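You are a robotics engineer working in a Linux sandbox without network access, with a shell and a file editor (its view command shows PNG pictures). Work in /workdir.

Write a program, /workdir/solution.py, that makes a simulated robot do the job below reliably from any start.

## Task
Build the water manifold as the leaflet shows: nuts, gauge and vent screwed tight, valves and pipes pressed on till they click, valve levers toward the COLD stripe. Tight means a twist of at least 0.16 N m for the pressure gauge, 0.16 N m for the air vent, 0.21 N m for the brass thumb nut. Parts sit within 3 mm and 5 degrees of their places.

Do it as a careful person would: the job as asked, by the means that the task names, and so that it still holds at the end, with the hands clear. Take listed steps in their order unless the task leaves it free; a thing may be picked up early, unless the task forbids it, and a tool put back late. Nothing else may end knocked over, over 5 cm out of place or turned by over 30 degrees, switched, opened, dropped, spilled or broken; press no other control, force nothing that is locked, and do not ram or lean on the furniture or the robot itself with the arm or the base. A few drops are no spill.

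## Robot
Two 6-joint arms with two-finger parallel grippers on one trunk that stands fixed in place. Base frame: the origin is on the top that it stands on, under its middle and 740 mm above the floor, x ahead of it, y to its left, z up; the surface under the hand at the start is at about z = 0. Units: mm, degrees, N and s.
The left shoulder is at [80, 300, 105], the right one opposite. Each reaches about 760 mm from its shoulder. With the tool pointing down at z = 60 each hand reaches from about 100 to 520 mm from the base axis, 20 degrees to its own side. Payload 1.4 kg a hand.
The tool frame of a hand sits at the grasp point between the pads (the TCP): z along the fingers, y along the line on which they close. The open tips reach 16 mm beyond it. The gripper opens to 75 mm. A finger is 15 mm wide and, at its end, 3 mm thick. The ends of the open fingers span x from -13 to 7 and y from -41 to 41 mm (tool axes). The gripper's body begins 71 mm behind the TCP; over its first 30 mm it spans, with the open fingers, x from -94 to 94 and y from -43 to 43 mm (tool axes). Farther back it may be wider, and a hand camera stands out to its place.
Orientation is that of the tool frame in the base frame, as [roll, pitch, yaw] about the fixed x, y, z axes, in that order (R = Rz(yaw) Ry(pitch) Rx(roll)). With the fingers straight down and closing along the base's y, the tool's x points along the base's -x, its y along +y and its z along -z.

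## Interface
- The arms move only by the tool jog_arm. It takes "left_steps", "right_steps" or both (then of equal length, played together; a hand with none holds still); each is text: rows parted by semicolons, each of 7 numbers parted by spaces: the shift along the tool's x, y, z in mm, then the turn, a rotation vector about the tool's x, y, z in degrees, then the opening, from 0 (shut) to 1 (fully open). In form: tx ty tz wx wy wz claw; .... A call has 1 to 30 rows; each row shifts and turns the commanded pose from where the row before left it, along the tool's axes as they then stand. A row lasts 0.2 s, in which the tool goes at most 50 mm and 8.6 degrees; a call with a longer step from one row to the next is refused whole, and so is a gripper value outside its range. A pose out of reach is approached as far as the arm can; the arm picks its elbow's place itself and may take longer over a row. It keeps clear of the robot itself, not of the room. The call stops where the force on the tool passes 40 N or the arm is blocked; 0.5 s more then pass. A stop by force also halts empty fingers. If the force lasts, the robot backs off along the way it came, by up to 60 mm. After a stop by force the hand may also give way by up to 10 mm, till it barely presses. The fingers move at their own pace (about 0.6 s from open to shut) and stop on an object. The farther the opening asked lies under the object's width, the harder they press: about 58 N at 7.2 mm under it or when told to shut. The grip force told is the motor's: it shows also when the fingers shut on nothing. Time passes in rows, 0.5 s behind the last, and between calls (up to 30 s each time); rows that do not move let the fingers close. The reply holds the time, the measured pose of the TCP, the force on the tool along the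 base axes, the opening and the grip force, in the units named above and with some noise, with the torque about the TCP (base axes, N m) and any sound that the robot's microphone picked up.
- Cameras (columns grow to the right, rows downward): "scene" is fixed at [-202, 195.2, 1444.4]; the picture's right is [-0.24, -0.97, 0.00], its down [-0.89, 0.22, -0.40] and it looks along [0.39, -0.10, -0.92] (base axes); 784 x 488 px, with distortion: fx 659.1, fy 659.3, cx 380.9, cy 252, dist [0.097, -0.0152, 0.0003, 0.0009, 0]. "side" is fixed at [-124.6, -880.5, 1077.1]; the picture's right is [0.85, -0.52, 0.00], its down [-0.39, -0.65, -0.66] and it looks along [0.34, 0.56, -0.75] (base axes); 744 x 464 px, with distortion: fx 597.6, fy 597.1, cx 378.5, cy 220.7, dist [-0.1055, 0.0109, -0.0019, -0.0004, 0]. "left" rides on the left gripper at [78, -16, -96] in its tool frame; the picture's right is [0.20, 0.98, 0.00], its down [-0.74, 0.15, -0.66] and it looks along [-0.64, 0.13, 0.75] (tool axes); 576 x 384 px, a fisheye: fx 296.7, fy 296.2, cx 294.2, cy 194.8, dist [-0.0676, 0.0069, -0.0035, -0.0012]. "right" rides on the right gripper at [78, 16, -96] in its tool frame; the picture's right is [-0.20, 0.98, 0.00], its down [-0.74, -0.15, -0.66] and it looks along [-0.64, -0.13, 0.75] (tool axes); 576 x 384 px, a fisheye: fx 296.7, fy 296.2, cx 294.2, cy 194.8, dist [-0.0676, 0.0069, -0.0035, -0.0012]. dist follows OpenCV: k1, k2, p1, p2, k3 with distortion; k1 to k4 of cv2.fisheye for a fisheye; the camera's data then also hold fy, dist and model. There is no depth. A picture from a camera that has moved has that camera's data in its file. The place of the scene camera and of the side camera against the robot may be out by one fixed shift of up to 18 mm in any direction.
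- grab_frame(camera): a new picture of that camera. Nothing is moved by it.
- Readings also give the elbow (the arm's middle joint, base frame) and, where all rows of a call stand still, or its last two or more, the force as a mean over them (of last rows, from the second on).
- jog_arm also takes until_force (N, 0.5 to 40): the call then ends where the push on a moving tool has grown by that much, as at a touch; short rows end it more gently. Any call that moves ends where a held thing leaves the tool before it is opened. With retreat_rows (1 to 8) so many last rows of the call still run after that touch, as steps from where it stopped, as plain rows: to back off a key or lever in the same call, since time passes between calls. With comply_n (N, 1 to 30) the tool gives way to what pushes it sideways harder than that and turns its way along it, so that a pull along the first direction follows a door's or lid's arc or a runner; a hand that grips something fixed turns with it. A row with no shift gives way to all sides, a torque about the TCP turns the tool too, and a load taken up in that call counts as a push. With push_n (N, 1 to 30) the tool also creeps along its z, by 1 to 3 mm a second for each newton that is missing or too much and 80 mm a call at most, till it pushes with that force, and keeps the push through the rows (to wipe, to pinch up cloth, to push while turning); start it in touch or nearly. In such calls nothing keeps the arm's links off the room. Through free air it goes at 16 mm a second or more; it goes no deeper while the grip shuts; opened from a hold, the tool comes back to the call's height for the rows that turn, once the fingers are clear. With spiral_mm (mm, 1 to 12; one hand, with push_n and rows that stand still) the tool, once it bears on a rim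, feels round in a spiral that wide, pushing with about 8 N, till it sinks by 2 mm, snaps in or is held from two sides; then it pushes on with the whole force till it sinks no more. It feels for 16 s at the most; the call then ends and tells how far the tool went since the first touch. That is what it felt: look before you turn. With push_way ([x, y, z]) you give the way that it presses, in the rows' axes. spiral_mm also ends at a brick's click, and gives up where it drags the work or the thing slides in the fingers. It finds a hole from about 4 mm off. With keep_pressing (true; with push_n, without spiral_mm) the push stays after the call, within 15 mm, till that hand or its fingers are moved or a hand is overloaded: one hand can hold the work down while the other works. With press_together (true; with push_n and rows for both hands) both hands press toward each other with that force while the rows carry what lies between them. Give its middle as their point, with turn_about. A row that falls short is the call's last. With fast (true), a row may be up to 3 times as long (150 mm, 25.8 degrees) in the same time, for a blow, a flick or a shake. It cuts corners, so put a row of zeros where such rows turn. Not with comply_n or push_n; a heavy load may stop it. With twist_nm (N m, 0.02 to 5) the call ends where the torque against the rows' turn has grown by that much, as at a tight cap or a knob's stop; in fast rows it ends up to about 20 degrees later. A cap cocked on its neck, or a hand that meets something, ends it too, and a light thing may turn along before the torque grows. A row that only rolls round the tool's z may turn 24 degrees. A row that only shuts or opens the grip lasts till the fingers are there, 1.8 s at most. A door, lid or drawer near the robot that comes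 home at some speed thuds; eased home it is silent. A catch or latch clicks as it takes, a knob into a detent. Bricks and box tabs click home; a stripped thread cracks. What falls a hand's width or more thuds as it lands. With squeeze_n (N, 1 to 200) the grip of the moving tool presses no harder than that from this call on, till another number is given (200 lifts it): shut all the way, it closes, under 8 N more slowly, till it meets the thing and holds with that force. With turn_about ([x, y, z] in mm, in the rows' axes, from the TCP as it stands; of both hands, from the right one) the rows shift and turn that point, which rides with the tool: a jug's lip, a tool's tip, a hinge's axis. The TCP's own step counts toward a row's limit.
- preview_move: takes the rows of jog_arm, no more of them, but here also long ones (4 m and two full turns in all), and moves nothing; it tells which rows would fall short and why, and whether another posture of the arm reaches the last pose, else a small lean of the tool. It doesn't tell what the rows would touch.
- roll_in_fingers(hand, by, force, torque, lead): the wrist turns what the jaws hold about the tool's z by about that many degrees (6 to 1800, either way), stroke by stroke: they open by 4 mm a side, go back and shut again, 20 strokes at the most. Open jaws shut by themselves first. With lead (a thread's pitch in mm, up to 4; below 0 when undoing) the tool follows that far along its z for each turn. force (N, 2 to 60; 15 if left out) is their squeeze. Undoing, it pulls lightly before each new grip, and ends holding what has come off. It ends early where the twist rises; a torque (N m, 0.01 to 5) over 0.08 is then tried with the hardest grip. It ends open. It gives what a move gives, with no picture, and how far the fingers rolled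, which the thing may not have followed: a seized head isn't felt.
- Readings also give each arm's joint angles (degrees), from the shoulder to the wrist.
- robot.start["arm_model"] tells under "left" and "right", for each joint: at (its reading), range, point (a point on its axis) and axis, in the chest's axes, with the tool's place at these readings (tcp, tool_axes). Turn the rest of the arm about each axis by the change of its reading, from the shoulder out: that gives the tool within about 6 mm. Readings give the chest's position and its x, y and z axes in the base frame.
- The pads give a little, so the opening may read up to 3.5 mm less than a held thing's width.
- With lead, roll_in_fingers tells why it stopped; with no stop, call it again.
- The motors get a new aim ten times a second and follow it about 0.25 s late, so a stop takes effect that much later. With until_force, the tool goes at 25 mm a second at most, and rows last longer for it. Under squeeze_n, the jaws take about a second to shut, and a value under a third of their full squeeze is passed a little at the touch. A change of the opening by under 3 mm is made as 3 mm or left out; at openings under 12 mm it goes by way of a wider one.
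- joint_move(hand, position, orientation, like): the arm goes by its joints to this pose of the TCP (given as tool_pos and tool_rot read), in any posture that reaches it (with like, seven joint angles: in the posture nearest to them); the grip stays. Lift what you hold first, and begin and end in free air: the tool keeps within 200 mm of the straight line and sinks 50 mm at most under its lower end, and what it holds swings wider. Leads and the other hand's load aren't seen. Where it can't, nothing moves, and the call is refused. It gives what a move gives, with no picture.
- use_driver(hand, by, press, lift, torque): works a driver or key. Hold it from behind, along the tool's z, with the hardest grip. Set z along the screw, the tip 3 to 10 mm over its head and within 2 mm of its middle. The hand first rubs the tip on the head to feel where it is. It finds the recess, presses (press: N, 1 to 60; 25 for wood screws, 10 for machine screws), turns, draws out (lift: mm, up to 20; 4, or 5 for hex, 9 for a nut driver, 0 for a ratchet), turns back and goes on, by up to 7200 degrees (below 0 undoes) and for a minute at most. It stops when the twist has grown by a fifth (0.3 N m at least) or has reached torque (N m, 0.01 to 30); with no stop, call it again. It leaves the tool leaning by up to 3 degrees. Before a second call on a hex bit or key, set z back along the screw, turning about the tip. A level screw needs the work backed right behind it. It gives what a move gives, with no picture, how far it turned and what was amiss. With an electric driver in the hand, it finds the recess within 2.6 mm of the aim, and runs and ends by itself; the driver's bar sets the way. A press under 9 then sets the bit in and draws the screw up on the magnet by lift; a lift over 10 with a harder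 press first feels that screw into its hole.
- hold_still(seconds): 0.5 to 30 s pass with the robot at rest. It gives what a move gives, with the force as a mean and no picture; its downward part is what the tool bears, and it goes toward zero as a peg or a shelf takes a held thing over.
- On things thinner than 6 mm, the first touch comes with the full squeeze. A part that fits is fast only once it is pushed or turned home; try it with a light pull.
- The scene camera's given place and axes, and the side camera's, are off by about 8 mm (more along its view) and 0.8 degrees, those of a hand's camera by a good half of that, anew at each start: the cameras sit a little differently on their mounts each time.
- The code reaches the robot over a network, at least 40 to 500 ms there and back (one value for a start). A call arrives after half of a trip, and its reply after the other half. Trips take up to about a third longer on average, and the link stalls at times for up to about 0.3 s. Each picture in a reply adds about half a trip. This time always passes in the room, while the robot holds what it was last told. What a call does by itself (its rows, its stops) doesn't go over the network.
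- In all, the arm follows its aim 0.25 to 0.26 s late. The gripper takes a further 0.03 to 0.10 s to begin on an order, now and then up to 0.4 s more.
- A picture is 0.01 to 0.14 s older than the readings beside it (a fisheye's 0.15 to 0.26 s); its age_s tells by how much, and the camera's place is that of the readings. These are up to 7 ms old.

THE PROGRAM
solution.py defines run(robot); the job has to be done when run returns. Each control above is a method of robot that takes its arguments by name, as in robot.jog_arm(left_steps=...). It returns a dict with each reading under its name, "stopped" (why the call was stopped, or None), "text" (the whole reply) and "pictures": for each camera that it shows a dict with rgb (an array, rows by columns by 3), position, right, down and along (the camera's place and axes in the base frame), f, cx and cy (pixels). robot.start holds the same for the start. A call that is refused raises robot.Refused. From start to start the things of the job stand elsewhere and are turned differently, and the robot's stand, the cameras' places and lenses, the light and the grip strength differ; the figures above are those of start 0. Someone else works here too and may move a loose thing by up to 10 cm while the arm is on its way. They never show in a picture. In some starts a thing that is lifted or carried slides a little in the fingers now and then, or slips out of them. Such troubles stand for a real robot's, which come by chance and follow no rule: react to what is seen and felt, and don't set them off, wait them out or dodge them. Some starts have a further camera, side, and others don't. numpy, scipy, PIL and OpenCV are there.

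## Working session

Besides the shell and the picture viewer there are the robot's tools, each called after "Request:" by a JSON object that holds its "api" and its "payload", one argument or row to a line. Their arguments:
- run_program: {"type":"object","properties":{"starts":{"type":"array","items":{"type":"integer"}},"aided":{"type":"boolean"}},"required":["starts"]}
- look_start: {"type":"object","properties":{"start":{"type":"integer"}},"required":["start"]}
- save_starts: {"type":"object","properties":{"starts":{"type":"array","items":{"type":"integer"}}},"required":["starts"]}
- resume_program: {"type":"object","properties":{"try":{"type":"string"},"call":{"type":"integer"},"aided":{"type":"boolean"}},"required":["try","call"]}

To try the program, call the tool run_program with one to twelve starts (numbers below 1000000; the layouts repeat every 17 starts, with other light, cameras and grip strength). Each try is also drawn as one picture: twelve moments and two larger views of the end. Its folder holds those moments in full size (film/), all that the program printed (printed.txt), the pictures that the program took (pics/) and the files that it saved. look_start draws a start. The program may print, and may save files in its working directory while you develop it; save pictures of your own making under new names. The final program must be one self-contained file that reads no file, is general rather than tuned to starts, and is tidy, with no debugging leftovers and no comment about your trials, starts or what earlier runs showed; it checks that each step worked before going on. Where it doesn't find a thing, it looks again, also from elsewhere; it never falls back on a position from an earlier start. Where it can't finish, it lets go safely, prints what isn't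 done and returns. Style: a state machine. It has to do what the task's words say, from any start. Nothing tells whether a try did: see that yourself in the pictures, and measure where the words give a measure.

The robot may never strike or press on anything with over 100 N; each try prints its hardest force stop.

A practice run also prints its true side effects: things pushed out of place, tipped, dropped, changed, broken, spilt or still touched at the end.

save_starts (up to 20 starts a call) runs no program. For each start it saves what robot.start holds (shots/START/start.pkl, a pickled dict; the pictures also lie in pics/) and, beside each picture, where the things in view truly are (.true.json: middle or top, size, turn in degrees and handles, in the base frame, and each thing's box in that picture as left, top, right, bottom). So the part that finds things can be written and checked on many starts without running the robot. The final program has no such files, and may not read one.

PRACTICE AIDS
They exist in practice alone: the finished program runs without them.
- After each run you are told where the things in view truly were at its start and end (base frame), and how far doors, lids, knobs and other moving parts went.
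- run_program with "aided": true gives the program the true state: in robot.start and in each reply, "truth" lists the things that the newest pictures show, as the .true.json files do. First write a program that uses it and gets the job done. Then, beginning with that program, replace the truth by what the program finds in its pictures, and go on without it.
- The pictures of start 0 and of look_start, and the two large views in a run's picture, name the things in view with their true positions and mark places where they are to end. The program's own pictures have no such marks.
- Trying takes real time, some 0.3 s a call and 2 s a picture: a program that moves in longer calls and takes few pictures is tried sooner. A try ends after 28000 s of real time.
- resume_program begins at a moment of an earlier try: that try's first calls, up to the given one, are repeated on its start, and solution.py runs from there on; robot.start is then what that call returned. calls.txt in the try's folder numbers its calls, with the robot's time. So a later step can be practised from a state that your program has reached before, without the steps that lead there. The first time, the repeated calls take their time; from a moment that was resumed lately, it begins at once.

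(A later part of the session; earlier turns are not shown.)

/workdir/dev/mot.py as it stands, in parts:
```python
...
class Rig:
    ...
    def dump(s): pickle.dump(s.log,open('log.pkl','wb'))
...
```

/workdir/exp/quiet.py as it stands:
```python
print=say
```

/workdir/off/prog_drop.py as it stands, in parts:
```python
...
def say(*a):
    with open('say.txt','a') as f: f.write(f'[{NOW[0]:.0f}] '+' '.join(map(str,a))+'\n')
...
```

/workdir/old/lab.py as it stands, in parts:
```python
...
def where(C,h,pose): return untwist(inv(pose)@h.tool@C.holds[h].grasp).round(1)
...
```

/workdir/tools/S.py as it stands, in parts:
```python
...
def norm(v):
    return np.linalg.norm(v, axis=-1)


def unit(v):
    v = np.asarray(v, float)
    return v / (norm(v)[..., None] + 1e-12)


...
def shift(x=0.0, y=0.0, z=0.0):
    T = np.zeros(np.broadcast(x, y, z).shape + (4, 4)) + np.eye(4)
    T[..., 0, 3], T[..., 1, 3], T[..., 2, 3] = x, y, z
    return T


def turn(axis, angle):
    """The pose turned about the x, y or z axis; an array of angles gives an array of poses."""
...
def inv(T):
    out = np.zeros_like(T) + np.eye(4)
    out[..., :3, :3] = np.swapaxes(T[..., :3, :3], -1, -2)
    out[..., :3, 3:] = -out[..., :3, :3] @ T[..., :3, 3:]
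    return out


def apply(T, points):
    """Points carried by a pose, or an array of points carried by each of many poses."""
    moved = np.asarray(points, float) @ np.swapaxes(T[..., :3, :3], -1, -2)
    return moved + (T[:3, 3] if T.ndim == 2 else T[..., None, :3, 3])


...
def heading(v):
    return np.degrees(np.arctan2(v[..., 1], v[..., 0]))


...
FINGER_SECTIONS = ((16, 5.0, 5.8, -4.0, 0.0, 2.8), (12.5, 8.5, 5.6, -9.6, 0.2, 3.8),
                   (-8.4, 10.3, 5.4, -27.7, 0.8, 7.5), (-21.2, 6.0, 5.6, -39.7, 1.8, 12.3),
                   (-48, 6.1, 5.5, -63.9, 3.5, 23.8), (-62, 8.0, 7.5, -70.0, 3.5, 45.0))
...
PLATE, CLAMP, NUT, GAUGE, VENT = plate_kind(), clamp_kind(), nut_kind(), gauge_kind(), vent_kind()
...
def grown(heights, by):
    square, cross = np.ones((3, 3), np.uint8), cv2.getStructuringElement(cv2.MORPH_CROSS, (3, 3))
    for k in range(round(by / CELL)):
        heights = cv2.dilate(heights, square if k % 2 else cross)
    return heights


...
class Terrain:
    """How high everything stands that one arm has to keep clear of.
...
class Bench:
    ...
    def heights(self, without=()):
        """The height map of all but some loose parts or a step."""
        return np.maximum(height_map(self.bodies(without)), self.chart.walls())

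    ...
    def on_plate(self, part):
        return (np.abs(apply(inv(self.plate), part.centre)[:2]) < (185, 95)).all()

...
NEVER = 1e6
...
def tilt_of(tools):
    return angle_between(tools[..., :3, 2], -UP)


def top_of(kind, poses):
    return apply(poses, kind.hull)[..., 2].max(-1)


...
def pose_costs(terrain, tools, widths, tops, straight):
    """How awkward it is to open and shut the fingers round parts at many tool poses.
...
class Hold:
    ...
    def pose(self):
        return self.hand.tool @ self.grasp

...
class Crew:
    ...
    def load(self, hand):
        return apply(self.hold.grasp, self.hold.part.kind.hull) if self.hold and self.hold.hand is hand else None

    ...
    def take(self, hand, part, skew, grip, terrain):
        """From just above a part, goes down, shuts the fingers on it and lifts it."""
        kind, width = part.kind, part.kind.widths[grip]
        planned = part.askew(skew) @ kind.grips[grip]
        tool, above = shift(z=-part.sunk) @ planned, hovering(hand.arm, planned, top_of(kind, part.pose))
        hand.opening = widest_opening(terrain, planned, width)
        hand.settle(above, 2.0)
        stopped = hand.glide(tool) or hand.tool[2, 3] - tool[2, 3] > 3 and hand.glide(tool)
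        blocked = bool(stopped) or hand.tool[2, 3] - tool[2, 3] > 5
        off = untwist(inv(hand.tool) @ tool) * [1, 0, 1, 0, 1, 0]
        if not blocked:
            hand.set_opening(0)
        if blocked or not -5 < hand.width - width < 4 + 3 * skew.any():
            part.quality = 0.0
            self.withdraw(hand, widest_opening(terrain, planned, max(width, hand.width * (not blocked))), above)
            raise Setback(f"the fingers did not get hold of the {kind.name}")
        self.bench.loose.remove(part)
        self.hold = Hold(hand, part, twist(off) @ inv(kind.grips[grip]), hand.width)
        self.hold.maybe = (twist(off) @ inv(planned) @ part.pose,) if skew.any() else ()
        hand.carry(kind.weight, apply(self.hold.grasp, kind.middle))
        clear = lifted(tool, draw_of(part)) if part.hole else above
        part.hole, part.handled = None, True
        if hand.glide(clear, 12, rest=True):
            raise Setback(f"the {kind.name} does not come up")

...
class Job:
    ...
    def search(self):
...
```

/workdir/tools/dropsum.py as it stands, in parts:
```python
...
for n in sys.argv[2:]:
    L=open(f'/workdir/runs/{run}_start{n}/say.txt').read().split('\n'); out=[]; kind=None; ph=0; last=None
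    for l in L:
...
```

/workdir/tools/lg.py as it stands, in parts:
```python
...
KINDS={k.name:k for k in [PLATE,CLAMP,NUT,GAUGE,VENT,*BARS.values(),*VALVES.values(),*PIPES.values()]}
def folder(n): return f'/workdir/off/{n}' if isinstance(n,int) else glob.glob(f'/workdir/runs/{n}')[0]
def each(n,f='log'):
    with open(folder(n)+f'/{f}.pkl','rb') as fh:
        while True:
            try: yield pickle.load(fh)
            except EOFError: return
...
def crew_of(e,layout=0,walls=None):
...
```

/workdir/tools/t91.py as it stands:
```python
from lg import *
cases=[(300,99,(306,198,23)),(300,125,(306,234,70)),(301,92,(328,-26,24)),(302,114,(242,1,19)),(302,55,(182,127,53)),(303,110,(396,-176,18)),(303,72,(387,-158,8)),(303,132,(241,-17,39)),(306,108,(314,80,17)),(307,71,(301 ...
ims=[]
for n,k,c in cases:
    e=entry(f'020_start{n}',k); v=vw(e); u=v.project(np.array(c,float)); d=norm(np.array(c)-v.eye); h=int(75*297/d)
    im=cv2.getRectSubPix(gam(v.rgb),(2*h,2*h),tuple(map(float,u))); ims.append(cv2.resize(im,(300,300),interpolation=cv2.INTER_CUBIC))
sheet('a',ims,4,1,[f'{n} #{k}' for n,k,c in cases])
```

View /workdir/v/a.png

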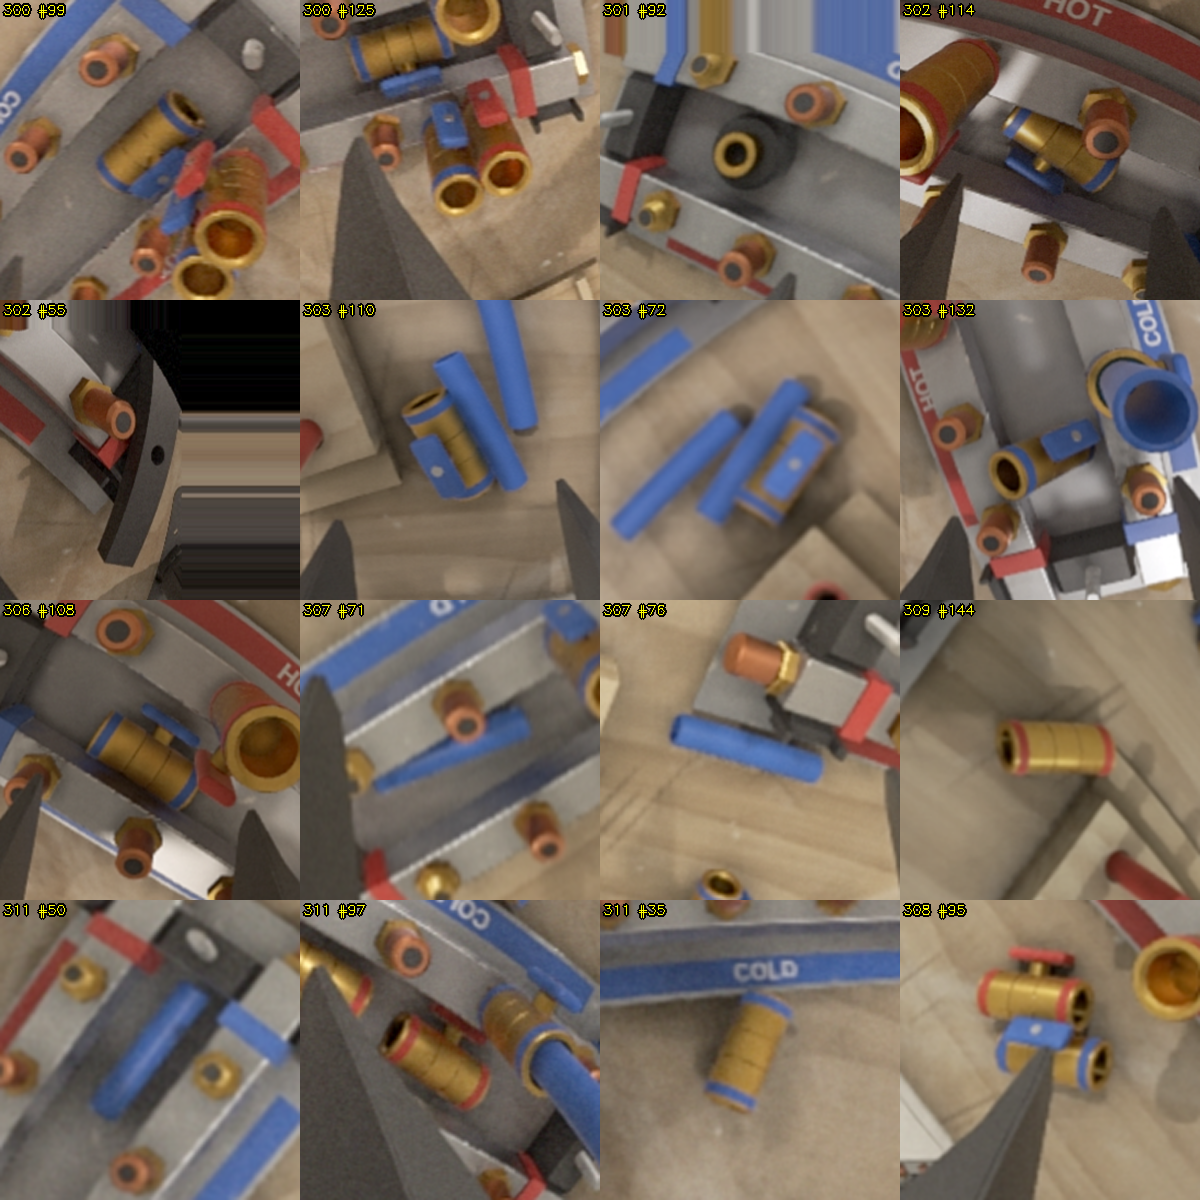

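```bash
cd /workdir; cat src/01_geometry.py | sed -n 1,125p | grep -v '^$' | head -110; sed -n '/^class Solid/,/^class View/p' src/03_vision.py | grep -v '^$' | head -120
```

```text
"""Builds the water manifold of the leaflet with two arms and their hand cameras.
Lengths are in mm and angles in degrees. A pose is a 4 x 4 matrix. World poses refer to the
table top; "read" poses are those that the robot reports and takes, which are a little off.
"""
import contextlib
import enum
import functools
import itertools
import time
from dataclasses import dataclass, field
import cv2
import numpy as np
from scipy.spatial import ConvexHull
from scipy.spatial.transform import Rotation
cv2.setNumThreads(1)
# ---------------------------------------------------------------------------------- geometry
UP = np.array([0.0, 0.0, 1.0])
def norm(v):
    return np.linalg.norm(v, axis=-1)
def unit(v):
    v = np.asarray(v, float)
    return v / (norm(v)[..., None] + 1e-12)
def wrap(angle):
    return (angle + 180.0) % 360.0 - 180.0
def shift(x=0.0, y=0.0, z=0.0):
    T = np.zeros(np.broadcast(x, y, z).shape + (4, 4)) + np.eye(4)
    T[..., 0, 3], T[..., 1, 3], T[..., 2, 3] = x, y, z
    return T
def turn(axis, angle):
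    """The pose turned about the x, y or z axis; an array of angles gives an array of poses."""
    i, j = {"x": (1, 2), "y": (2, 0), "z": (0, 1)}[axis]
    a = np.radians(angle)
    T = np.zeros(np.shape(a) + (4, 4)) + np.eye(4)
    T[..., i, i] = T[..., j, j] = np.cos(a)
    T[..., j, i] = np.sin(a)
    T[..., i, j] = -T[..., j, i]
    return T
def twist(x):
    """The pose of a shift x[:3] and a rotation vector x[3:]."""
    T = shift(*x[:3])
    T[:3, :3] = cv2.Rodrigues(np.radians(np.asarray(x[3:], float)))[0]
    return T
def untwist(T):
    return np.r_[T[:3, 3], Rotation.from_matrix(T[:3, :3]).as_rotvec(degrees=True)]
def inv(T):
    out = np.zeros_like(T) + np.eye(4)
    out[..., :3, :3] = np.swapaxes(T[..., :3, :3], -1, -2)
    out[..., :3, 3:] = -out[..., :3, :3] @ T[..., :3, 3:]
    return out
def apply(T, points):
    """Points carried by a pose, or an array of points carried by each of many poses."""
    moved = np.asarray(points, float) @ np.swapaxes(T[..., :3, :3], -1, -2)
    return moved + (T[:3, 3] if T.ndim == 2 else T[..., None, :3, 3])
def gap(A, B):
    """Distance and angle between two poses."""
    d = untwist(inv(A) @ B)
    return norm(d[:3]), norm(d[3:])
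def angle_between(a, b):
    return np.degrees(np.arccos(np.clip((unit(a) * unit(b)).sum(-1), -1.0, 1.0)))
def heading(v):
    return np.degrees(np.arctan2(v[..., 1], v[..., 0]))
def levelled(T):
    """The pose set flat on the table."""
    return shift(*T[:2, 3]) @ turn("z", heading(T[:3, 0]))
def turned_about(point, rotvec):
    """The world motion that turns things about a point."""
    return shift(*point) @ twist(np.r_[0, 0, 0, rotvec]) @ shift(*-np.asarray(point))
def swing(a, b):
    """The shortest rotation vector that takes direction a to direction b."""
    return unit(np.cross(a, b)) * angle_between(a, b)
def grid(*axes):
    return np.array(list(itertools.product(*axes)), float)
def ring(radius, z, count, centre=(0.0, 0.0), phase=0.0):
    a = np.radians(phase + np.arange(count) * 360.0 / count)
    return np.c_[centre[0] + radius * np.cos(a), centre[1] + radius * np.sin(a), np.full(count, z)]
def thinned(points, spacing):
    """Some of the points, no two closer than the spacing, the outermost first."""
    points = points[np.argsort(-norm(points - points.mean(0)))]
    kept = []
    while len(points):
        kept.append(points[0])
        points = points[norm(points - points[0]) > spacing]
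    return np.array(kept)
class Solid:
    """A convex piece of one colour. Its edges count toward a fit's score as much as it is traced."""
    def __init__(self, points, colour, traced=True):
        hull = ConvexHull(points)
        P = self.points = hull.points
        self.colour, self.traced = colour, traced
        _, first, face = np.unique(np.round(hull.equations, 4) + 0.0, axis=0,
                                   return_index=True, return_inverse=True)
        self.planes, self.triangles = hull.equations[first], P[hull.simplices]
        self.normals = hull.equations[:, :3]
        edges = np.array([(*np.delete(hull.simplices[i], k), face[i], face[j])
                          for i, near in enumerate(hull.neighbors) for k, j in enumerate(near)
                          if face[i] < face[j]])
        self.ends, self.faces = edges[:, :2], edges[:, 2:]
        self.middle = (P.min(0) + P.max(0)) / 2
        self.radius = norm(P - self.middle).max()
        self.pieces = self.cut(40.0)
    def placed(self, T):
        return Solid(apply(T, self.points), self.colour, self.traced)
    def cut(self, length):
        """The corners of slices no longer than the given length."""
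        axis = np.ptp(self.points, axis=0).argmax()
        low, high = self.points[:, axis].min(), self.points[:, axis].max()
        count = int(np.ceil((high - low) / length))
        if count == 1:
            return [self.points]
        a, b = self.points[self.ends[:, 0]], self.points[self.ends[:, 1]]
        span = (b - a)[:, axis] + 1e-9
        pieces = []
        for start, end in itertools.pairwise(np.linspace(low, high, count + 1)):
            t = np.clip((np.array([[start], [end]]) - a[:, axis]) / span, 0, 1)
            P = (a + (b - a) * t[..., None]).reshape(-1, 3)
            P = P[(P[:, axis] > start - 1e-3) & (P[:, axis] < end + 1e-3)]
            pieces.append(np.unique(P.round(2), axis=0))
        return pieces
def box(x, y, z, colour, traced=True):
    return Solid(grid(x, y, z), colour, traced)
def drum(width, z, colour, at=np.eye(4), sides=20, phase=0.0, traced=True):
    """A cylinder along z, or a cone if two widths are given."""
    widths = np.broadcast_to(width, 2) * (1.008 if sides > 8 else 1.0)
    points = np.vstack([ring(w / 2, level, sides, phase=phase) for w, level in zip(widths, z)])
    return Solid(apply(at, points), colour, traced)
class Skin:
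    """Points spread evenly over the outside of some solids, with their normals and colours."""
    WAYS = unit([way for way in grid(*[range(-2, 3)] * 3) if np.abs(way).max() == 2])
    def __init__(self, solids, spacing):
        chance, found = np.random.default_rng(0), []
        for solid in solids:
            a, b, c = np.moveaxis(solid.triangles, 1, 0)
            areas = np.cumsum(norm(np.cross(b - a, c - a))) / 2 / spacing ** 2
            weight = 2.0 if solid.colour in (GREY, WOOD) and areas[-1] > 300 else 1.0
            k = np.searchsorted(areas, np.arange(0.5, areas[-1], weight ** 3))
            shares = chance.dirichlet(np.ones(3), len(k))
            P, N = (solid.triangles[k] * shares[..., None]).sum(1), solid.normals[k]
            outside = np.all([((P + out * N) @ s.planes[:, :3].T + s.planes[:, 3]).max(1) > 0
                              for s in solids for out in (0.05, 0.6)], 0)
            if solid.colour != WOOD:
                found.append(np.c_[P, N, np.full((len(k), 2), (solid.colour, weight ** 3 * spacing ** 2))][outside])
        found = np.vstack(found)
        self.points, self.normals, self.areas = found[:, :3], found[:, 3:6], found[:, 7]
        self.colours, self.solids = found[:, 6].astype(int), solids
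    @functools.cache
    def exposed(self, way):
        """Which points the solids themselves do not hide from one of the ways."""
        eye = 2000 * self.WAYS[way]
        hidden = cast([(self.solids, np.eye(4))], eye, unit(self.points - eye))[0] < norm(self.points - eye) - 1
        return ~hidden | (self.normals @ self.WAYS[way] < 0.05)
def cast(bodies, eye, rays):
    """Depth, colour and body number of what each ray hits first."""
    depth, colour, owner = np.full(len(rays), 1e9), np.full(len(rays), -1), np.full(len(rays), -1)
    for number, (solids, T) in enumerate(bodies):
        origin, d = (eye - T[:3, 3]) @ T[:3, :3], rays @ T[:3, :3]
        middles = np.array([s.middle for s in solids]) - origin
        spare = norm(middles) ** 2 - np.array([s.radius for s in solids]) ** 2
        near = (middles @ d.T > np.sqrt(np.maximum(spare, 0))[:, None]) | (spare < 0)[:, None]
        for k in np.flatnonzero(near.any(1)):
            planes, i = solids[k].planes, np.flatnonzero(near[k])
            slope = planes[:, :3] @ d[i].T
            t = -(planes[:, :3] @ origin + planes[:, 3])[:, None] / np.where(
                np.abs(slope) < 1e-12, 1e-12, slope)
            leaving = slope > -1e-12
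            enter, leave = np.where(leaving, -1e9, t).max(0), np.where(leaving, t, 1e9).min(0)
            hit = (enter < leave) & (enter > 0) & (enter < depth[i])
            depth[i[hit]], colour[i[hit]], owner[i[hit]] = enter[hit], solids[k].colour, number
    return depth, colour, owner
@dataclass
class Outline:
    """Points of a body where two colours meet in a view, with their normals in the picture."""
    points: np.ndarray
    normal: np.ndarray
    inner: np.ndarray
    outer: np.ndarray
    weight: np.ndarray
def trace(view, solids, T, others, spacing):
    seen = inv(view.pose) @ T
    eye = inv(seen)[:3, 3]
    ends, owner = [], []
    for k, solid in enumerate(solids):
        if solid.traced:
            front = (solid.planes[:, :3] @ eye + solid.planes[:, 3] > 0)[solid.faces]
            ends.append(solid.points[solid.ends[front[:, 0] != front[:, 1]]])
            owner += [k] * len(ends[-1])
    a, b = np.moveaxis(np.vstack(ends), 1, 0)
    counts = np.radians(angle_between(a - eye, b - eye)) * view.focal[0] / spacing
    starts = np.r_[0, np.cumsum(counts)]
    marks = np.arange(0.5, starts[-1])
    edge = np.searchsorted(starts, marks) - 1
    P = a[edge] + (b - a)[edge] * ((marks - starts[edge]) / counts[edge])[:, None]
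    X = apply(seen, P)
    uv = view.pixel(X)
    ok = view.inside(uv) & (X[:, 2] > 5)
    P, uv, depth, along, owner = P[ok], uv[ok], norm(X[ok]), (b - a)[edge[ok]], np.array(owner, int)[edge[ok]]
    out = unit(np.cross(P - eye, along))
    out *= np.sign(((P - np.array([s.middle for s in solids])[owner]) * out).sum(1))[:, None]
    normal = unit((view.pixel(apply(seen, P + along * 1e-3)) - uv)[:, ::-1] * [1, -1])
    normal *= np.sign(((view.pixel(apply(seen, P + out * 0.1)) - uv) * normal).sum(1))[:, None]
    pixel_size = (depth / view.focal[0])[:, None]
    rays = unit(np.vstack([P + out * pixel_size * k - eye for k in (-0.15, -1.6, 0.9, 2.2)]))
    hits = cast([(solids, T), *view.cover, *others], view.eye, rays @ T[:3, :3].T)
    far, colour, body = (h.reshape(4, -1) for h in hits)
```

```bash
cd /workdir/tools; cat > t92.py <<'EOF'
from lg import *
import re,pickle
cases=[]
for n in range(300,312):
    run=f'020_start{n}'; L=open(folder(run)+'/say.txt').read().split('\n'); want=[]
    for i,l in enumerate(L):
        if 'no way to grip' in l or 'did not get hold' in l:
            p=next(x for x in L[i::-1] if re.match(r'\[\d+\] PICK',x)); t=float(l[1:l.index(']')]); c=np.array(eval(re.search(r'\((\[.*?\])',p).group(1))); want.append((t,c,'way' in l))
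    if not want: continue
    E=[{k:v for k,v in e.items() if k not in ('pic',)} for e in each(run)]
    got=[]
    for t,c,way in want:
        e=next((e for e in E if e['t']>t-.6 and any(norm(apply(T,KINDS[k].middle)-c)<.3 for k,T,q,h in e['loose'])),None)
        if e is None or any(norm(c-g)<20 for g in got): continue
        got.append(c); i=int(np.argmin([norm(apply(T,KINDS[k].middle)-c) for k,T,q,h in e['loose']]))
        tr=min(e['truth'],key=lambda x:norm(c-x['centre']))
        print(len(cases),n,t,e['n'],e['loose'][i][0],c,'way' if way else 'hold',tr['name'],np.round(tr['centre']-c,1),tr['tilt']); cases.append((n,e,i))
pickle.dump(cases,open('hard.pkl','wb'))
EOF
python t92.py
```

```text
0 300 651.0 79 blue valve [305.4 197.9  24.4] way blue shutoff valve [ 0.6  0.1 -1.4] 90
1 301 829.0 91 gauge [327.1 -29.7  19.6] way pressure gauge [0.9 3.7 4.4] 180
2 302 273.0 40 clamp [183.6  97.5  12. ] way clamp bar [-2.6 29.5 41. ] 10
3 303 536.0 74 blue pipe [ 349.2 -143.5    8. ] way blue shutoff valve [ 46.8 -32.5  10. ] 90
4 303 549.0 76 blue pipe [ 386.6 -157.6    8.2] way blue shutoff valve [  9.4 -18.4   9.8] 90
5 303 800.0 106 blue valve [ 395.6 -178.7   21.4] way blue shutoff valve [ 0.4  2.7 -3.4] 90
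6 303 1010.0 133 blue valve [239.5 -18.1  38.4] way blue shutoff valve [1.5 1.1 0.6] 37
7 306 948.0 109 blue valve [315.   78.7  19. ] way blue shutoff valve [-1.   1.3 -2. ] 90
8 307 633.0 73 blue pipe [297.4  48.3  12.5] way manifold backplate [ 3.6 46.7 21.5] 0
9 307 670.0 78 blue pipe [393.1 -37.    7.8] way blue shutoff valve [110.9  33.    3.2] 90
10 309 167.0 30 red bar [ 194.8 -131.6   27.9] hold red banded manifold bar [-84.8 -28.4  -0.9] 0
11 309 1124.0 146 red valve [ 443.3 -477.    21.4] way red shutoff valve [-2.3  0.  -2.4] 90
12 311 463.0 52 blue pipe [412.3  52.2   8.5] way manifold backplate [-32.3  64.8  25.5] 0
13 311 912.0 99 red valve [367.9 140.   20.5] way red shutoff valve [-0.9  1.  -3.5] 90
```

```bash
cd /workdir/tools; cat > t93.py <<'EOF'
from lg import *
import pickle,time
SEC=np.array(FINGER_SECTIONS)[::-1]
def pinches(kind,pose,count=4000,seed=0):
    chance,skin=np.random.default_rng(seed),kind.skin
    points,normals=apply(pose,skin.points),skin.normals@pose[:3,:3].T
    k=chance.choice(np.flatnonzero(np.abs(normals[:,2])<0.7),count)
    closing=unit(normals[k]+chance.normal(0,0.12,(count,3)))
    tools=(shift(*points[k].T)@turn('z',heading(closing)-90)@turn('x',np.degrees(np.arcsin(closing[:,2])))@turn('y',180+chance.uniform(-55,55,count))
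           @shift(chance.uniform(-3,4,count),0,-chance.uniform(2,13,count)))
    x,y,z=np.moveaxis(apply(inv(tools),points),-1,0)
    between=(z<16)&(x<np.interp(z,SEC[:,0],SEC[:,1]))&(x>np.interp(z,SEC[:,0],SEC[:,3]))
    sides=[]
    for s in (-1,1):
        out=np.where(between,s*y,-1e3); w=np.exp((out-out.max(1)[:,None])/0.6)
        sides.append((out.max(1),(w*x).sum(1)/w.sum(1),(w*z).sum(1)/w.sum(1)))
    (a,xa,za),(b,xb,zb)=sides
    widths=a+b; off=np.hypot(xa-xb,za-zb); depth=16-np.maximum(za,zb)
    ok=(widths>8)&(widths<62)&(off<2+0.12*widths)&(depth>3)&(np.where(between,z,99).min(1)>-40)
    return (tools@shift(y=(b-a)/2))[ok],np.round(widths[ok]),(off+12*np.exp(-(depth-3)/2.5))[ok]
if __name__=='__main__':
  for j,(n,e,i) in enumerate(pickle.load(open('hard.pkl','rb'))):
    if j in (2,10): continue
    C=crew_of(e,n); B=C.bench; B.loose=[p for k,p in enumerate(B.loose) if k==i or p.hole or p.quality>.55 and not (p.kind in (CLAMP,VENT) and B.on_plate(p))]
    part=next(p for p in B.loose if np.allclose(p.pose,e['loose'][i][1])); t0=time.time(); tools,widths,costs=pinches(part.kind,part.pose); t1=time.time()-t0
    res=[]
    for name,H in (('plain',B.heights([part])),('erode2.5',-grown(-B.heights([part]),2.5))):
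      for less in (0,4):
        c=np.array([pose_costs(Terrain(H,h.arm,0.),tools,widths-less,top_of(part.kind,part.pose),8.)+costs for h in C.hands]); k=np.unravel_index(c.argmin(),c.shape)[1]
        res.append(f'{name}-{less}: {(c<NEVER).sum():3d}'+(f' c{c.min():.0f} w{widths[k]:.0f} t{tilt_of(tools[k]):.0f}' if c.min()<NEVER else ' '*12))
    print(j,n,part.kind.name,len(tools),f'{t1:.1f}s',' | '.join(res))
EOF
python t93.py
```

```text
0 300 blue valve 1163 0.6s plain-0:   0             | plain-4:   0             | erode2.5-0:   0             | erode2.5-4:   0            
1 301 gauge 2902 0.5s plain-0:  31 c14 w22 t13 | plain-4:  50 c14 w22 t19 | erode2.5-0:  72 c11 w21 t30 | erode2.5-4: 100 c11 w21 t30
3 303 blue pipe 663 0.3s plain-0:   8 c10 w16 t5 | plain-4:  11 c10 w16 t5 | erode2.5-0:  10 c10 w16 t5 | erode2.5-4:  13 c10 w16 t5
4 303 blue pipe 722 0.2s plain-0:   0             | plain-4:   0             | erode2.5-0:   0             | erode2.5-4:   0            
5 303 blue valve 1184 0.5s plain-0:  87 c6 w56 t12 | plain-4:  91 c6 w56 t12 | erode2.5-0: 105 c4 w55 t12 | erode2.5-4: 108 c4 w55 t12
6 303 blue valve 804 0.5s plain-0:   0             | plain-4:   0             | erode2.5-0:   0             | erode2.5-4:  10 c15 w25 t20
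7 306 blue valve 1551 0.5s plain-0:   2 c15 w55 t17 | plain-4:   2 c15 w55 t17 | erode2.5-0:   2 c15 w55 t17 | erode2.5-4:   2 c15 w55 t17
8 307 blue pipe 700 0.2s plain-0:   0             | plain-4:   0             | erode2.5-0:   0             | erode2.5-4:   0            
9 307 blue pipe 690 0.2s plain-0:   0             | plain-4:   0             | erode2.5-0:   0             | erode2.5-4:   0            
11 309 red valve 1599 0.5s plain-0: 153 c3 w55 t2 | plain-4: 156 c3 w55 t2 | erode2.5-0: 175 c3 w55 t2 | erode2.5-4: 173 c3 w55 t2
12 311 blue pipe 732 0.2s plain-0:   0             | plain-4:   0             | erode2.5-0:   0             | erode2.5-4:   0            
13 311 red valve 1662 0.4s plain-0:   0             | plain-4:   0             | erode2.5-0:   0             | erode2.5-4:   1 c15 w25 t2
```

```bash
cd /workdir; ls; wc -l src/*.py; cat build.py; ls runs | tail -15
```

```text
build.py
dev
exp
off
old
pics
runs
shots
solution.py
src
start0
tools
v
   125 src/01_geometry.py
   125 src/02_arm.py
   346 src/03_vision.py
   241 src/04_parts.py
   182 src/05_terrain.py
   314 src/06_hand.py
   211 src/07_recognition.py
   369 src/08_bench.py
   249 src/09_planning.py
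   239 src/10_skills.py
   256 src/11_joints.py
   375 src/12_machine.py
  3032 total
import glob,sys
def build(extra=(),out='/workdir/solution.py'):
    s=''.join(open(f).read() for f in sorted(glob.glob('/workdir/src/[0-9]*.py'))+list(extra))
    open(out,'w').write(s)
if __name__=='__main__':
    build(out='/workdir/tools/S.py')
    if len(sys.argv)>1: build([] if sys.argv[1]=='final' else ['/workdir/exp/'+a+'.py' for a in sys.argv[1:]])
019_start215
019_start218
019_start220
020_start300
020_start301
020_start302
020_start303
020_start304
020_start305
020_start306
020_start307
020_start308
020_start309
020_start310
020_start311
```

```bash
cd /workdir; cat src/09_planning.py; cat tools/t93.py
```

```text
# -------------------------------------------------------------------- choosing grips and stops

NEVER = 1e6
WIDE_GAP, NARROW_GAP = 20, 10
GRIP_SLACK, STOP_COST = 2.0, 16.0
SKEWS = np.array([0 * UP, *(yaw * UP + roll for yaw in (-24, -12, 0, 12, 24) for roll in (0 * UP, *ring(13, 0, 6)))])
FINGERTIP = np.array([0.5, 0.0, 16.0])


def tilt_of(tools):
    return angle_between(tools[..., :3, 2], -UP)


def top_of(kind, poses):
    return apply(poses, kind.hull)[..., 2].max(-1)


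def opening_for(width, room):
    return min(round(width + room), FULL_OPENING)


def lifted(tools, by):
    """Tool poses moved up the way that keeps a part between the fingers."""
    closing = tools[..., :3, 1]
    way = unit(UP - closing * closing[..., 2:]) * np.asarray(by)[..., None]
    return shift(*np.moveaxis(way, -1, 0)) @ tools


def leaned(arm, tools):
    """Tool poses leaned outward a little, where the arm would not reach them otherwise."""
    poses = tools.reshape(-1, 4, 4).copy()
    across = np.cross(UP, unit((poses[:, :3, 3] - shoulder(arm.side)) * [1, 1, 0]))
    short = np.arange(len(poses))
    for _ in range(4):
        short = short[arm.reach(poses[short]) < 3]
        if len(short):
            poses[short, :3, :3] = (Rotation.from_rotvec(-3.5 * across[short], degrees=True).as_matrix()
                                    @ poses[short, :3, :3])
    return poses.reshape(tools.shape)


def hovering(arm, tools, tops):
    """Poses above tool poses in which the fingertips are clear of parts of these heights."""
    return leaned(arm, lifted(tools, np.clip(tops + 8 - apply(tools, [FINGERTIP])[..., 0, 2], 18, 45)))


def pose_costs(terrain, tools, widths, tops, straight):
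    """How awkward it is to open and shut the fingers round parts at many tool poses.

    From there the tool has to rise by the length straight without leaning, and on over the part's top.
    """
    shape, tools, arm = tools.shape[:-2], tools.reshape(-1, 4, 4), terrain.arm
    costs = np.full(len(tools), NEVER)
    index = np.flatnonzero((tools[:, 2, 2] < -0.4) & (np.abs(tools[:, 2, 1]) < 0.86))
    index = index[arm.reach(tools[index]) > 2.5]
    tools, widths, tops = tools[index], *(np.broadcast_to(each, shape).ravel()[index] for each in (widths, tops))
    q = arm.solve(tools)
    room = np.minimum(arm.room(q), arm.reach(lifted(tools, straight)))
    reached = (room > 2.5) & (arm.reach(hovering(arm, tools, tops)) > 2.5)
    for width in np.unique(widths):
        k = np.flatnonzero(reached & (widths == width))
        k = k[terrain.admits(q[k], opening_for(width, NARROW_GAP), TIGHT)]
        costs[index[k]] = (8 * ~terrain.admits(q[k], opening_for(width, WIDE_GAP), TIGHT)
                           + 4 * ~terrain.admits(q[k], opening_for(width, WIDE_GAP), NEAR)
                           + 8 * np.exp(-room[k] / 6) + 14 * np.exp((14 - q[k, 2]) / 20)
                           + (0.3 + arm.wariness / 8) * np.maximum(q[k, 2] - 125, 0)
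                           + tilt_of(tools[k]) / 12 + np.interp(np.abs(tools[k, 2, 1]), (0, 0.3, 0.4), (0, 3.6, 40)))
    return costs.reshape(shape)


def widest_opening(terrain, tool, width, rooms=(WIDE_GAP, 15, NARROW_GAP, 7)):
    """As wide an opening round a part as its surroundings allow."""
    q = terrain.arm.solve(tool[None])
    return opening_for(width, next((room for room in rooms if terrain.admits(q, opening_for(width, room), TIGHT)[0]),
                                   rooms[-1]))


def longest_arc(terrain, seat, hold, width, top, straight):
    """The longest clockwise sweep of a hold round the axis of a seat: its first angle and its span."""
    angles = np.arange(0, -720, -5.0)
    tools = seat @ turn("z", angles) @ hold
    free = pose_costs(terrain, tools, width, top, straight) < NEVER
    free[1:] &= np.abs(np.diff(terrain.arm.solve(tools)[:, 5])) < 30
    spans = [5.0 * (np.argmin(np.r_[free[first:], False]) - 1) for first in range(72)]
    return angles[np.argmax(spans)], max(spans)


def exposure(bench, places):
    """How far places lie out toward the table's edges, off which a part that slips might roll."""
    x, y, used = places[..., 0], places[..., 1], CHART[bench.chart.stood_on][:, 1]
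    return np.max([170 - x, used.min() + 60 - y, y - used.max() + 60], 0).clip(0)


def stops_for(bench, part):
    """Many pairs of a pose in which to let go of a part and of the rest it comes to, and the room round each."""
    kind, empty = part.kind, bench.heights([part])[::CHART_STEP, ::CHART_STEP] < 1
    clean, speckled = (cv2.distanceTransform(np.pad(empty & bench.chart.bare(lax), 1).astype(np.uint8), cv2.DIST_L2, 5)
                       for lax in (False, True))
    room = np.maximum(clean, np.minimum(speckled, 2))[1:-1, 1:-1] * CHART_STEP * CELL

    def room_round(points):
        return room[tuple(index // CHART_STEP for index in cells(points[..., :2]))].min(-1)

    places = CHART[::2, ::2].reshape(-1, 3)
    places = places[(np.abs(shoulder_range(places) - 340) < 170) & (exposure(bench, places) < 85)]
    appeal = -0.12 * norm(places - bench.plate[:3, 3]) - 0.04 * norm(places - part.centre)
    appeal -= 0.1 * exposure(bench, places)
    rest, level = kind.resting(part.pose)
    stops = [[turned_about(part.centre, yaw * UP) @ rest] * 2 for yaw in range(0, 360 * bool(level), 30)]
    for stop in np.array(kind.stops):
        footprint = thinned(apply(stop[0], kind.hull) * [1, 1, 0], kind.radius / 12)
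        yaws = np.arange(0, 1 if kind.round and abs(stop[0, 2, 2]) > 0.99 else 360, 15 if kind.radius > 100 else 30)
        for spin in turn("z", yaws):
            spare = room_round(places[:, None] + apply(spin, footprint))
            merit = np.where(spare > 12, np.minimum(spare, 70) + appeal, -np.inf)
            for _ in range(24):
                if merit.max() > -np.inf:
                    place = places[merit.argmax()]
                    stops.append(shift(*place) @ spin @ stop)
                    merit[norm(places - place) < 60] = -np.inf
    stops = np.array(stops).reshape(-1, 2, 4, 4)
    spare = room_round(apply(stops[:, 0], kind.hull))
    return stops[spare > 12], spare[spare > 12]


class Route:
    """The cheapest chain of grips, and of stops on the table between them, from a part to its seat.

    A bold route pays no heed to small parts that lie in the fingers' way, and may brush other things.
    """

    def __init__(self, bench, hands, part, step, bold=False):
        self.bench, self.hands, self.part, self.kind, self.step = bench, hands, part, part.kind, step
        self.bold = bold
        self.terrains = {hand: self.terrain(hand) for hand in hands}
        self.seat = bench.plate @ step.seat
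        self.finish = {hand: self.seat_costs(hand, self.kind.grips, self.kind.widths).min(0)
                       + self.kind.grip_costs / 2 for hand in hands}
        self.onward, self.stops = dict(self.finish), None

    def terrain(self, hand):
        ignored = [part for part in self.bench.loose if part is self.part or self.bold and part.kind in SMALL_KINDS]
        return Terrain((self.bench.heights(ignored) - 4 * self.bold).clip(0), hand.arm, 0.0)

    def costs(self, hand, poses, holds, widths, straight=8.0):
        """For each pose of the part, each of its symmetries and each hold: how awkward that hold is there."""
        found = [np.zeros((0, len(self.kind.symmetries), len(holds)))]
        batch = max(1, 12000 // (len(self.kind.symmetries) * len(holds)))
        for some in (poses[first:first + batch] for first in range(0, len(poses), batch)):
            tools = some[:, None, None] @ self.kind.symmetries[:, None] @ holds
            found.append(pose_costs(self.terrains[hand], tools, widths, top_of(self.kind, some)[:, None, None],
                                    straight))
            for failed, tool in self.bench.mishaps:
                same_spot = norm(apply(tools - tool, [FINGERTIP])[..., 0, :]) < 10
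                found[-1] += 8 * (same_spot & (np.abs(tools[..., :3, 1] @ tool[:3, 1]) > 0.95))
                if failed is hand:
                    found[-1] += 10 * (np.abs((tools - tool)[..., :3, :]) < (0.25, 0.25, 0.25, 15)).all((-1, -2))
        return np.concatenate(found)

    def grip_costs(self, hand, poses, straight=8.0):
        return self.costs(hand, poses, self.kind.grips, self.kind.widths, straight) + self.kind.grip_costs / 2

    def seat_costs(self, hand, holds, widths, above=np.eye(4)):
        costs = self.costs(hand, (above @ self.seat)[None], holds, widths, self.step.joint.entry + 6)[0]
        tilts = tilt_of(self.seat @ self.kind.symmetries[:, None] @ holds)
        if self.step.joint.way == "screw":
            return np.max([np.roll(costs, k, 0) for k in range(3)], 0) + 0.9 * tilts
        if self.step.joint.way == "press":
            return costs + (0.25 if self.kind.round else 2.0) * np.maximum(tilts - 15, 0)
        return costs

    def add_stops(self):
        """Works out what it costs to go on from each stop, and from each grip by way of up to three stops."""
        self.stops, room = stops_for(self.bench, self.part)
        cramped = 14.0 * (room < 22) + 0.1 * exposure(self.bench, self.stops[:, 0, :3, 3])
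        toppled = np.abs(self.stops[:, 0] - self.stops[:, 1]).max((1, 2)) > 0.01
        puts = {hand: self.grip_costs(hand, self.stops[:, 0]).min(1) for hand in self.hands}
        takes = {hand: puts[hand].copy() for hand in self.hands}
        for hand in self.hands:
            takes[hand][toppled] = self.grip_costs(hand, self.stops[toppled, 1]).min(1) + 10
        for _ in range(3):
            self.stop_values = STOP_COST + cramped + np.min(
                [(takes[hand] + self.onward[hand]).min(1) for hand in self.hands], 0)
            self.onward = {hand: np.minimum(self.finish[hand],
                                            (puts[hand] + self.stop_values[:, None]).min(0, initial=NEVER))
                           for hand in self.hands}

    def pick(self, busy):
        """The hand, the skew, the symmetry and the grip to take the part with, or None."""
        for skews in (SKEWS[:1], SKEWS[:len(SKEWS) if self.kind in SMALL_KINDS else 1]):
            poses = np.array([self.part.askew(skew) for skew in skews])
            here = np.array([self.grip_costs(hand, poses, draw_of(self.part)) + 2 * (hand is not busy)
                             + norm(skews * [2, 2, 1])[:, None, None] for hand in self.hands])
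            if here.min() < NEVER and self.stops is None and self.totals(here).min() > 2 * STOP_COST:
                self.add_stops()
            totals = self.totals(here)
            if totals.min() < NEVER:
                k, skew, symmetry, grip = np.unravel_index(totals.argmin(), totals.shape)
                return self.hands[k], skews[skew], self.kind.symmetries[symmetry], grip
        return None

    def totals(self, here):
        return here + np.array([self.onward[hand] for hand in self.hands])[:, None, None]

    def put(self, hand, grasp, width, seat_allowed=True):
        """Where to take the held part: a stop, or None for its seat, and the symmetry to do that in.

        With no place for it, the symmetry is None too. A part that sits deeper in the fingers than was
        meant is let go a little above the table.
        """
        hold, options = (inv(grasp) @ shift(z=-GRIP_SLACK))[None], [(NEVER, None, None)]
        for above in shift(z=np.array([0, 2, 4, 7, 10])):
            if seat_allowed:
                costs = self.seat_costs(hand, hold, width, above)[:, 0]
                options.append((costs.min(), None, self.kind.symmetries[costs.argmin()]))
            if self.stops is None and options[-1][0] > 1.6 * STOP_COST:
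                self.add_stops()
            if self.stops is not None and len(self.stops):
                costs = (self.costs(hand, above @ self.stops[:, 0], hold, width)[..., 0]
                         + np.minimum(self.stop_values, NEVER / 2)[:, None])
                k, symmetry = np.unravel_index(costs.argmin(), costs.shape)
                options.append((costs.min(), (above @ self.stops[k, 0], self.stops[k, 1]),
                                self.kind.symmetries[symmetry]))
            best = min(options, key=lambda option: option[0])
            if best[0] < NEVER / 4:
                break
        return best[1:]


def drag_stroke(bench, arm, part):
    """Tool poses in which shut fingers, laid flat over a far part, draw it a free way toward the arm, or None."""
    way, tilt, roll, beyond = grid((0, -15, 15, -30, 30), (45, 50, 55, 60), (-90, 90), (14, 6, -2, -10)).T
    frames = shift(*part.centre[:2]) @ turn("z", heading(part.centre - shoulder(arm.side)) + way)
    poses, path = inv(frames) @ part.pose, frames[:, None] @ shift(np.arange(0, -101, -10))
    tips = shift(apply(poses, part.kind.hull)[..., 0].max(-1) + beyond, 0, 6)
    tools = path @ (tips @ turn("y", 180 - tilt) @ turn("z", roll) @ shift(*-FINGERTIP))[:, None]
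    heights, q = bench.heights([part]), arm.solve(tools)
    free = Terrain(heights, arm, 0.0).admits(q.reshape(-1, 6), 0, TIGHT).reshape(q.shape[:2]) & (q[..., 2] > 25)
    free &= (heights[cells(apply(path @ poses[:, None], part.kind.hull)[..., :2])] < 1).all(-1)
    lengths = np.cumprod(free, 1).sum(1)
    best = np.argmax(8 * lengths + beyond - 0.3 * np.abs(way) - 0.5 * tilt)
    return tools[best, :lengths[best]] if lengths[best] > 3 else None


def draw_of(part):
    """How far a part has to be drawn straight up before it is free."""
    return 38.0 if part.hole else 8.0
from lg import *
import pickle,time
SEC=np.array(FINGER_SECTIONS)[::-1]
def pinches(kind,pose,count=4000,seed=0):
    chance,skin=np.random.default_rng(seed),kind.skin
    points,normals=apply(pose,skin.points),skin.normals@pose[:3,:3].T
    k=chance.choice(np.flatnonzero(np.abs(normals[:,2])<0.7),count)
    closing=unit(normals[k]+chance.normal(0,0.12,(count,3)))
    tools=(shift(*points[k].T)@turn('z',heading(closing)-90)@turn('x',np.degrees(np.arcsin(closing[:,2])))@turn('y',180+chance.uniform(-55,55,count))
           @shift(chance.uniform(-3,4,count),0,-chance.uniform(2,13,count)))
    x,y,z=np.moveaxis(apply(inv(tools),points),-1,0)
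    between=(z<16)&(x<np.interp(z,SEC[:,0],SEC[:,1]))&(x>np.interp(z,SEC[:,0],SEC[:,3]))
    sides=[]
    for s in (-1,1):
        out=np.where(between,s*y,-1e3); w=np.exp((out-out.max(1)[:,None])/0.6)
        sides.append((out.max(1),(w*x).sum(1)/w.sum(1),(w*z).sum(1)/w.sum(1)))
    (a,xa,za),(b,xb,zb)=sides
    widths=a+b; off=np.hypot(xa-xb,za-zb); depth=16-np.maximum(za,zb)
    ok=(widths>8)&(widths<62)&(off<2+0.12*widths)&(depth>3)&(np.where(between,z,99).min(1)>-40)
    return (tools@shift(y=(b-a)/2))[ok],np.round(widths[ok]),(off+12*np.exp(-(depth-3)/2.5))[ok]
if __name__=='__main__':
  for j,(n,e,i) in enumerate(pickle.load(open('hard.pkl','rb'))):
    if j in (2,10): continue
    C=crew_of(e,n); B=C.bench; B.loose=[p for k,p in enumerate(B.loose) if k==i or p.hole or p.quality>.55 and not (p.kind in (CLAMP,VENT) and B.on_plate(p))]
    part=next(p for p in B.loose if np.allclose(p.pose,e['loose'][i][1])); t0=time.time(); tools,widths,costs=pinches(part.kind,part.pose); t1=time.time()-t0
    res=[]
    for name,H in (('plain',B.heights([part])),('erode2.5',-grown(-B.heights([part]),2.5))):
      for less in (0,4):
        c=np.array([pose_costs(Terrain(H,h.arm,0.),tools,widths-less,top_of(part.kind,part.pose),8.)+costs for h in C.hands]); k=np.unravel_index(c.argmin(),c.shape)[1]
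        res.append(f'{name}-{less}: {(c<NEVER).sum():3d}'+(f' c{c.min():.0f} w{widths[k]:.0f} t{tilt_of(tools[k]):.0f}' if c.min()<NEVER else ' '*12))
    print(j,n,part.kind.name,len(tools),f'{t1:.1f}s',' | '.join(res))
```

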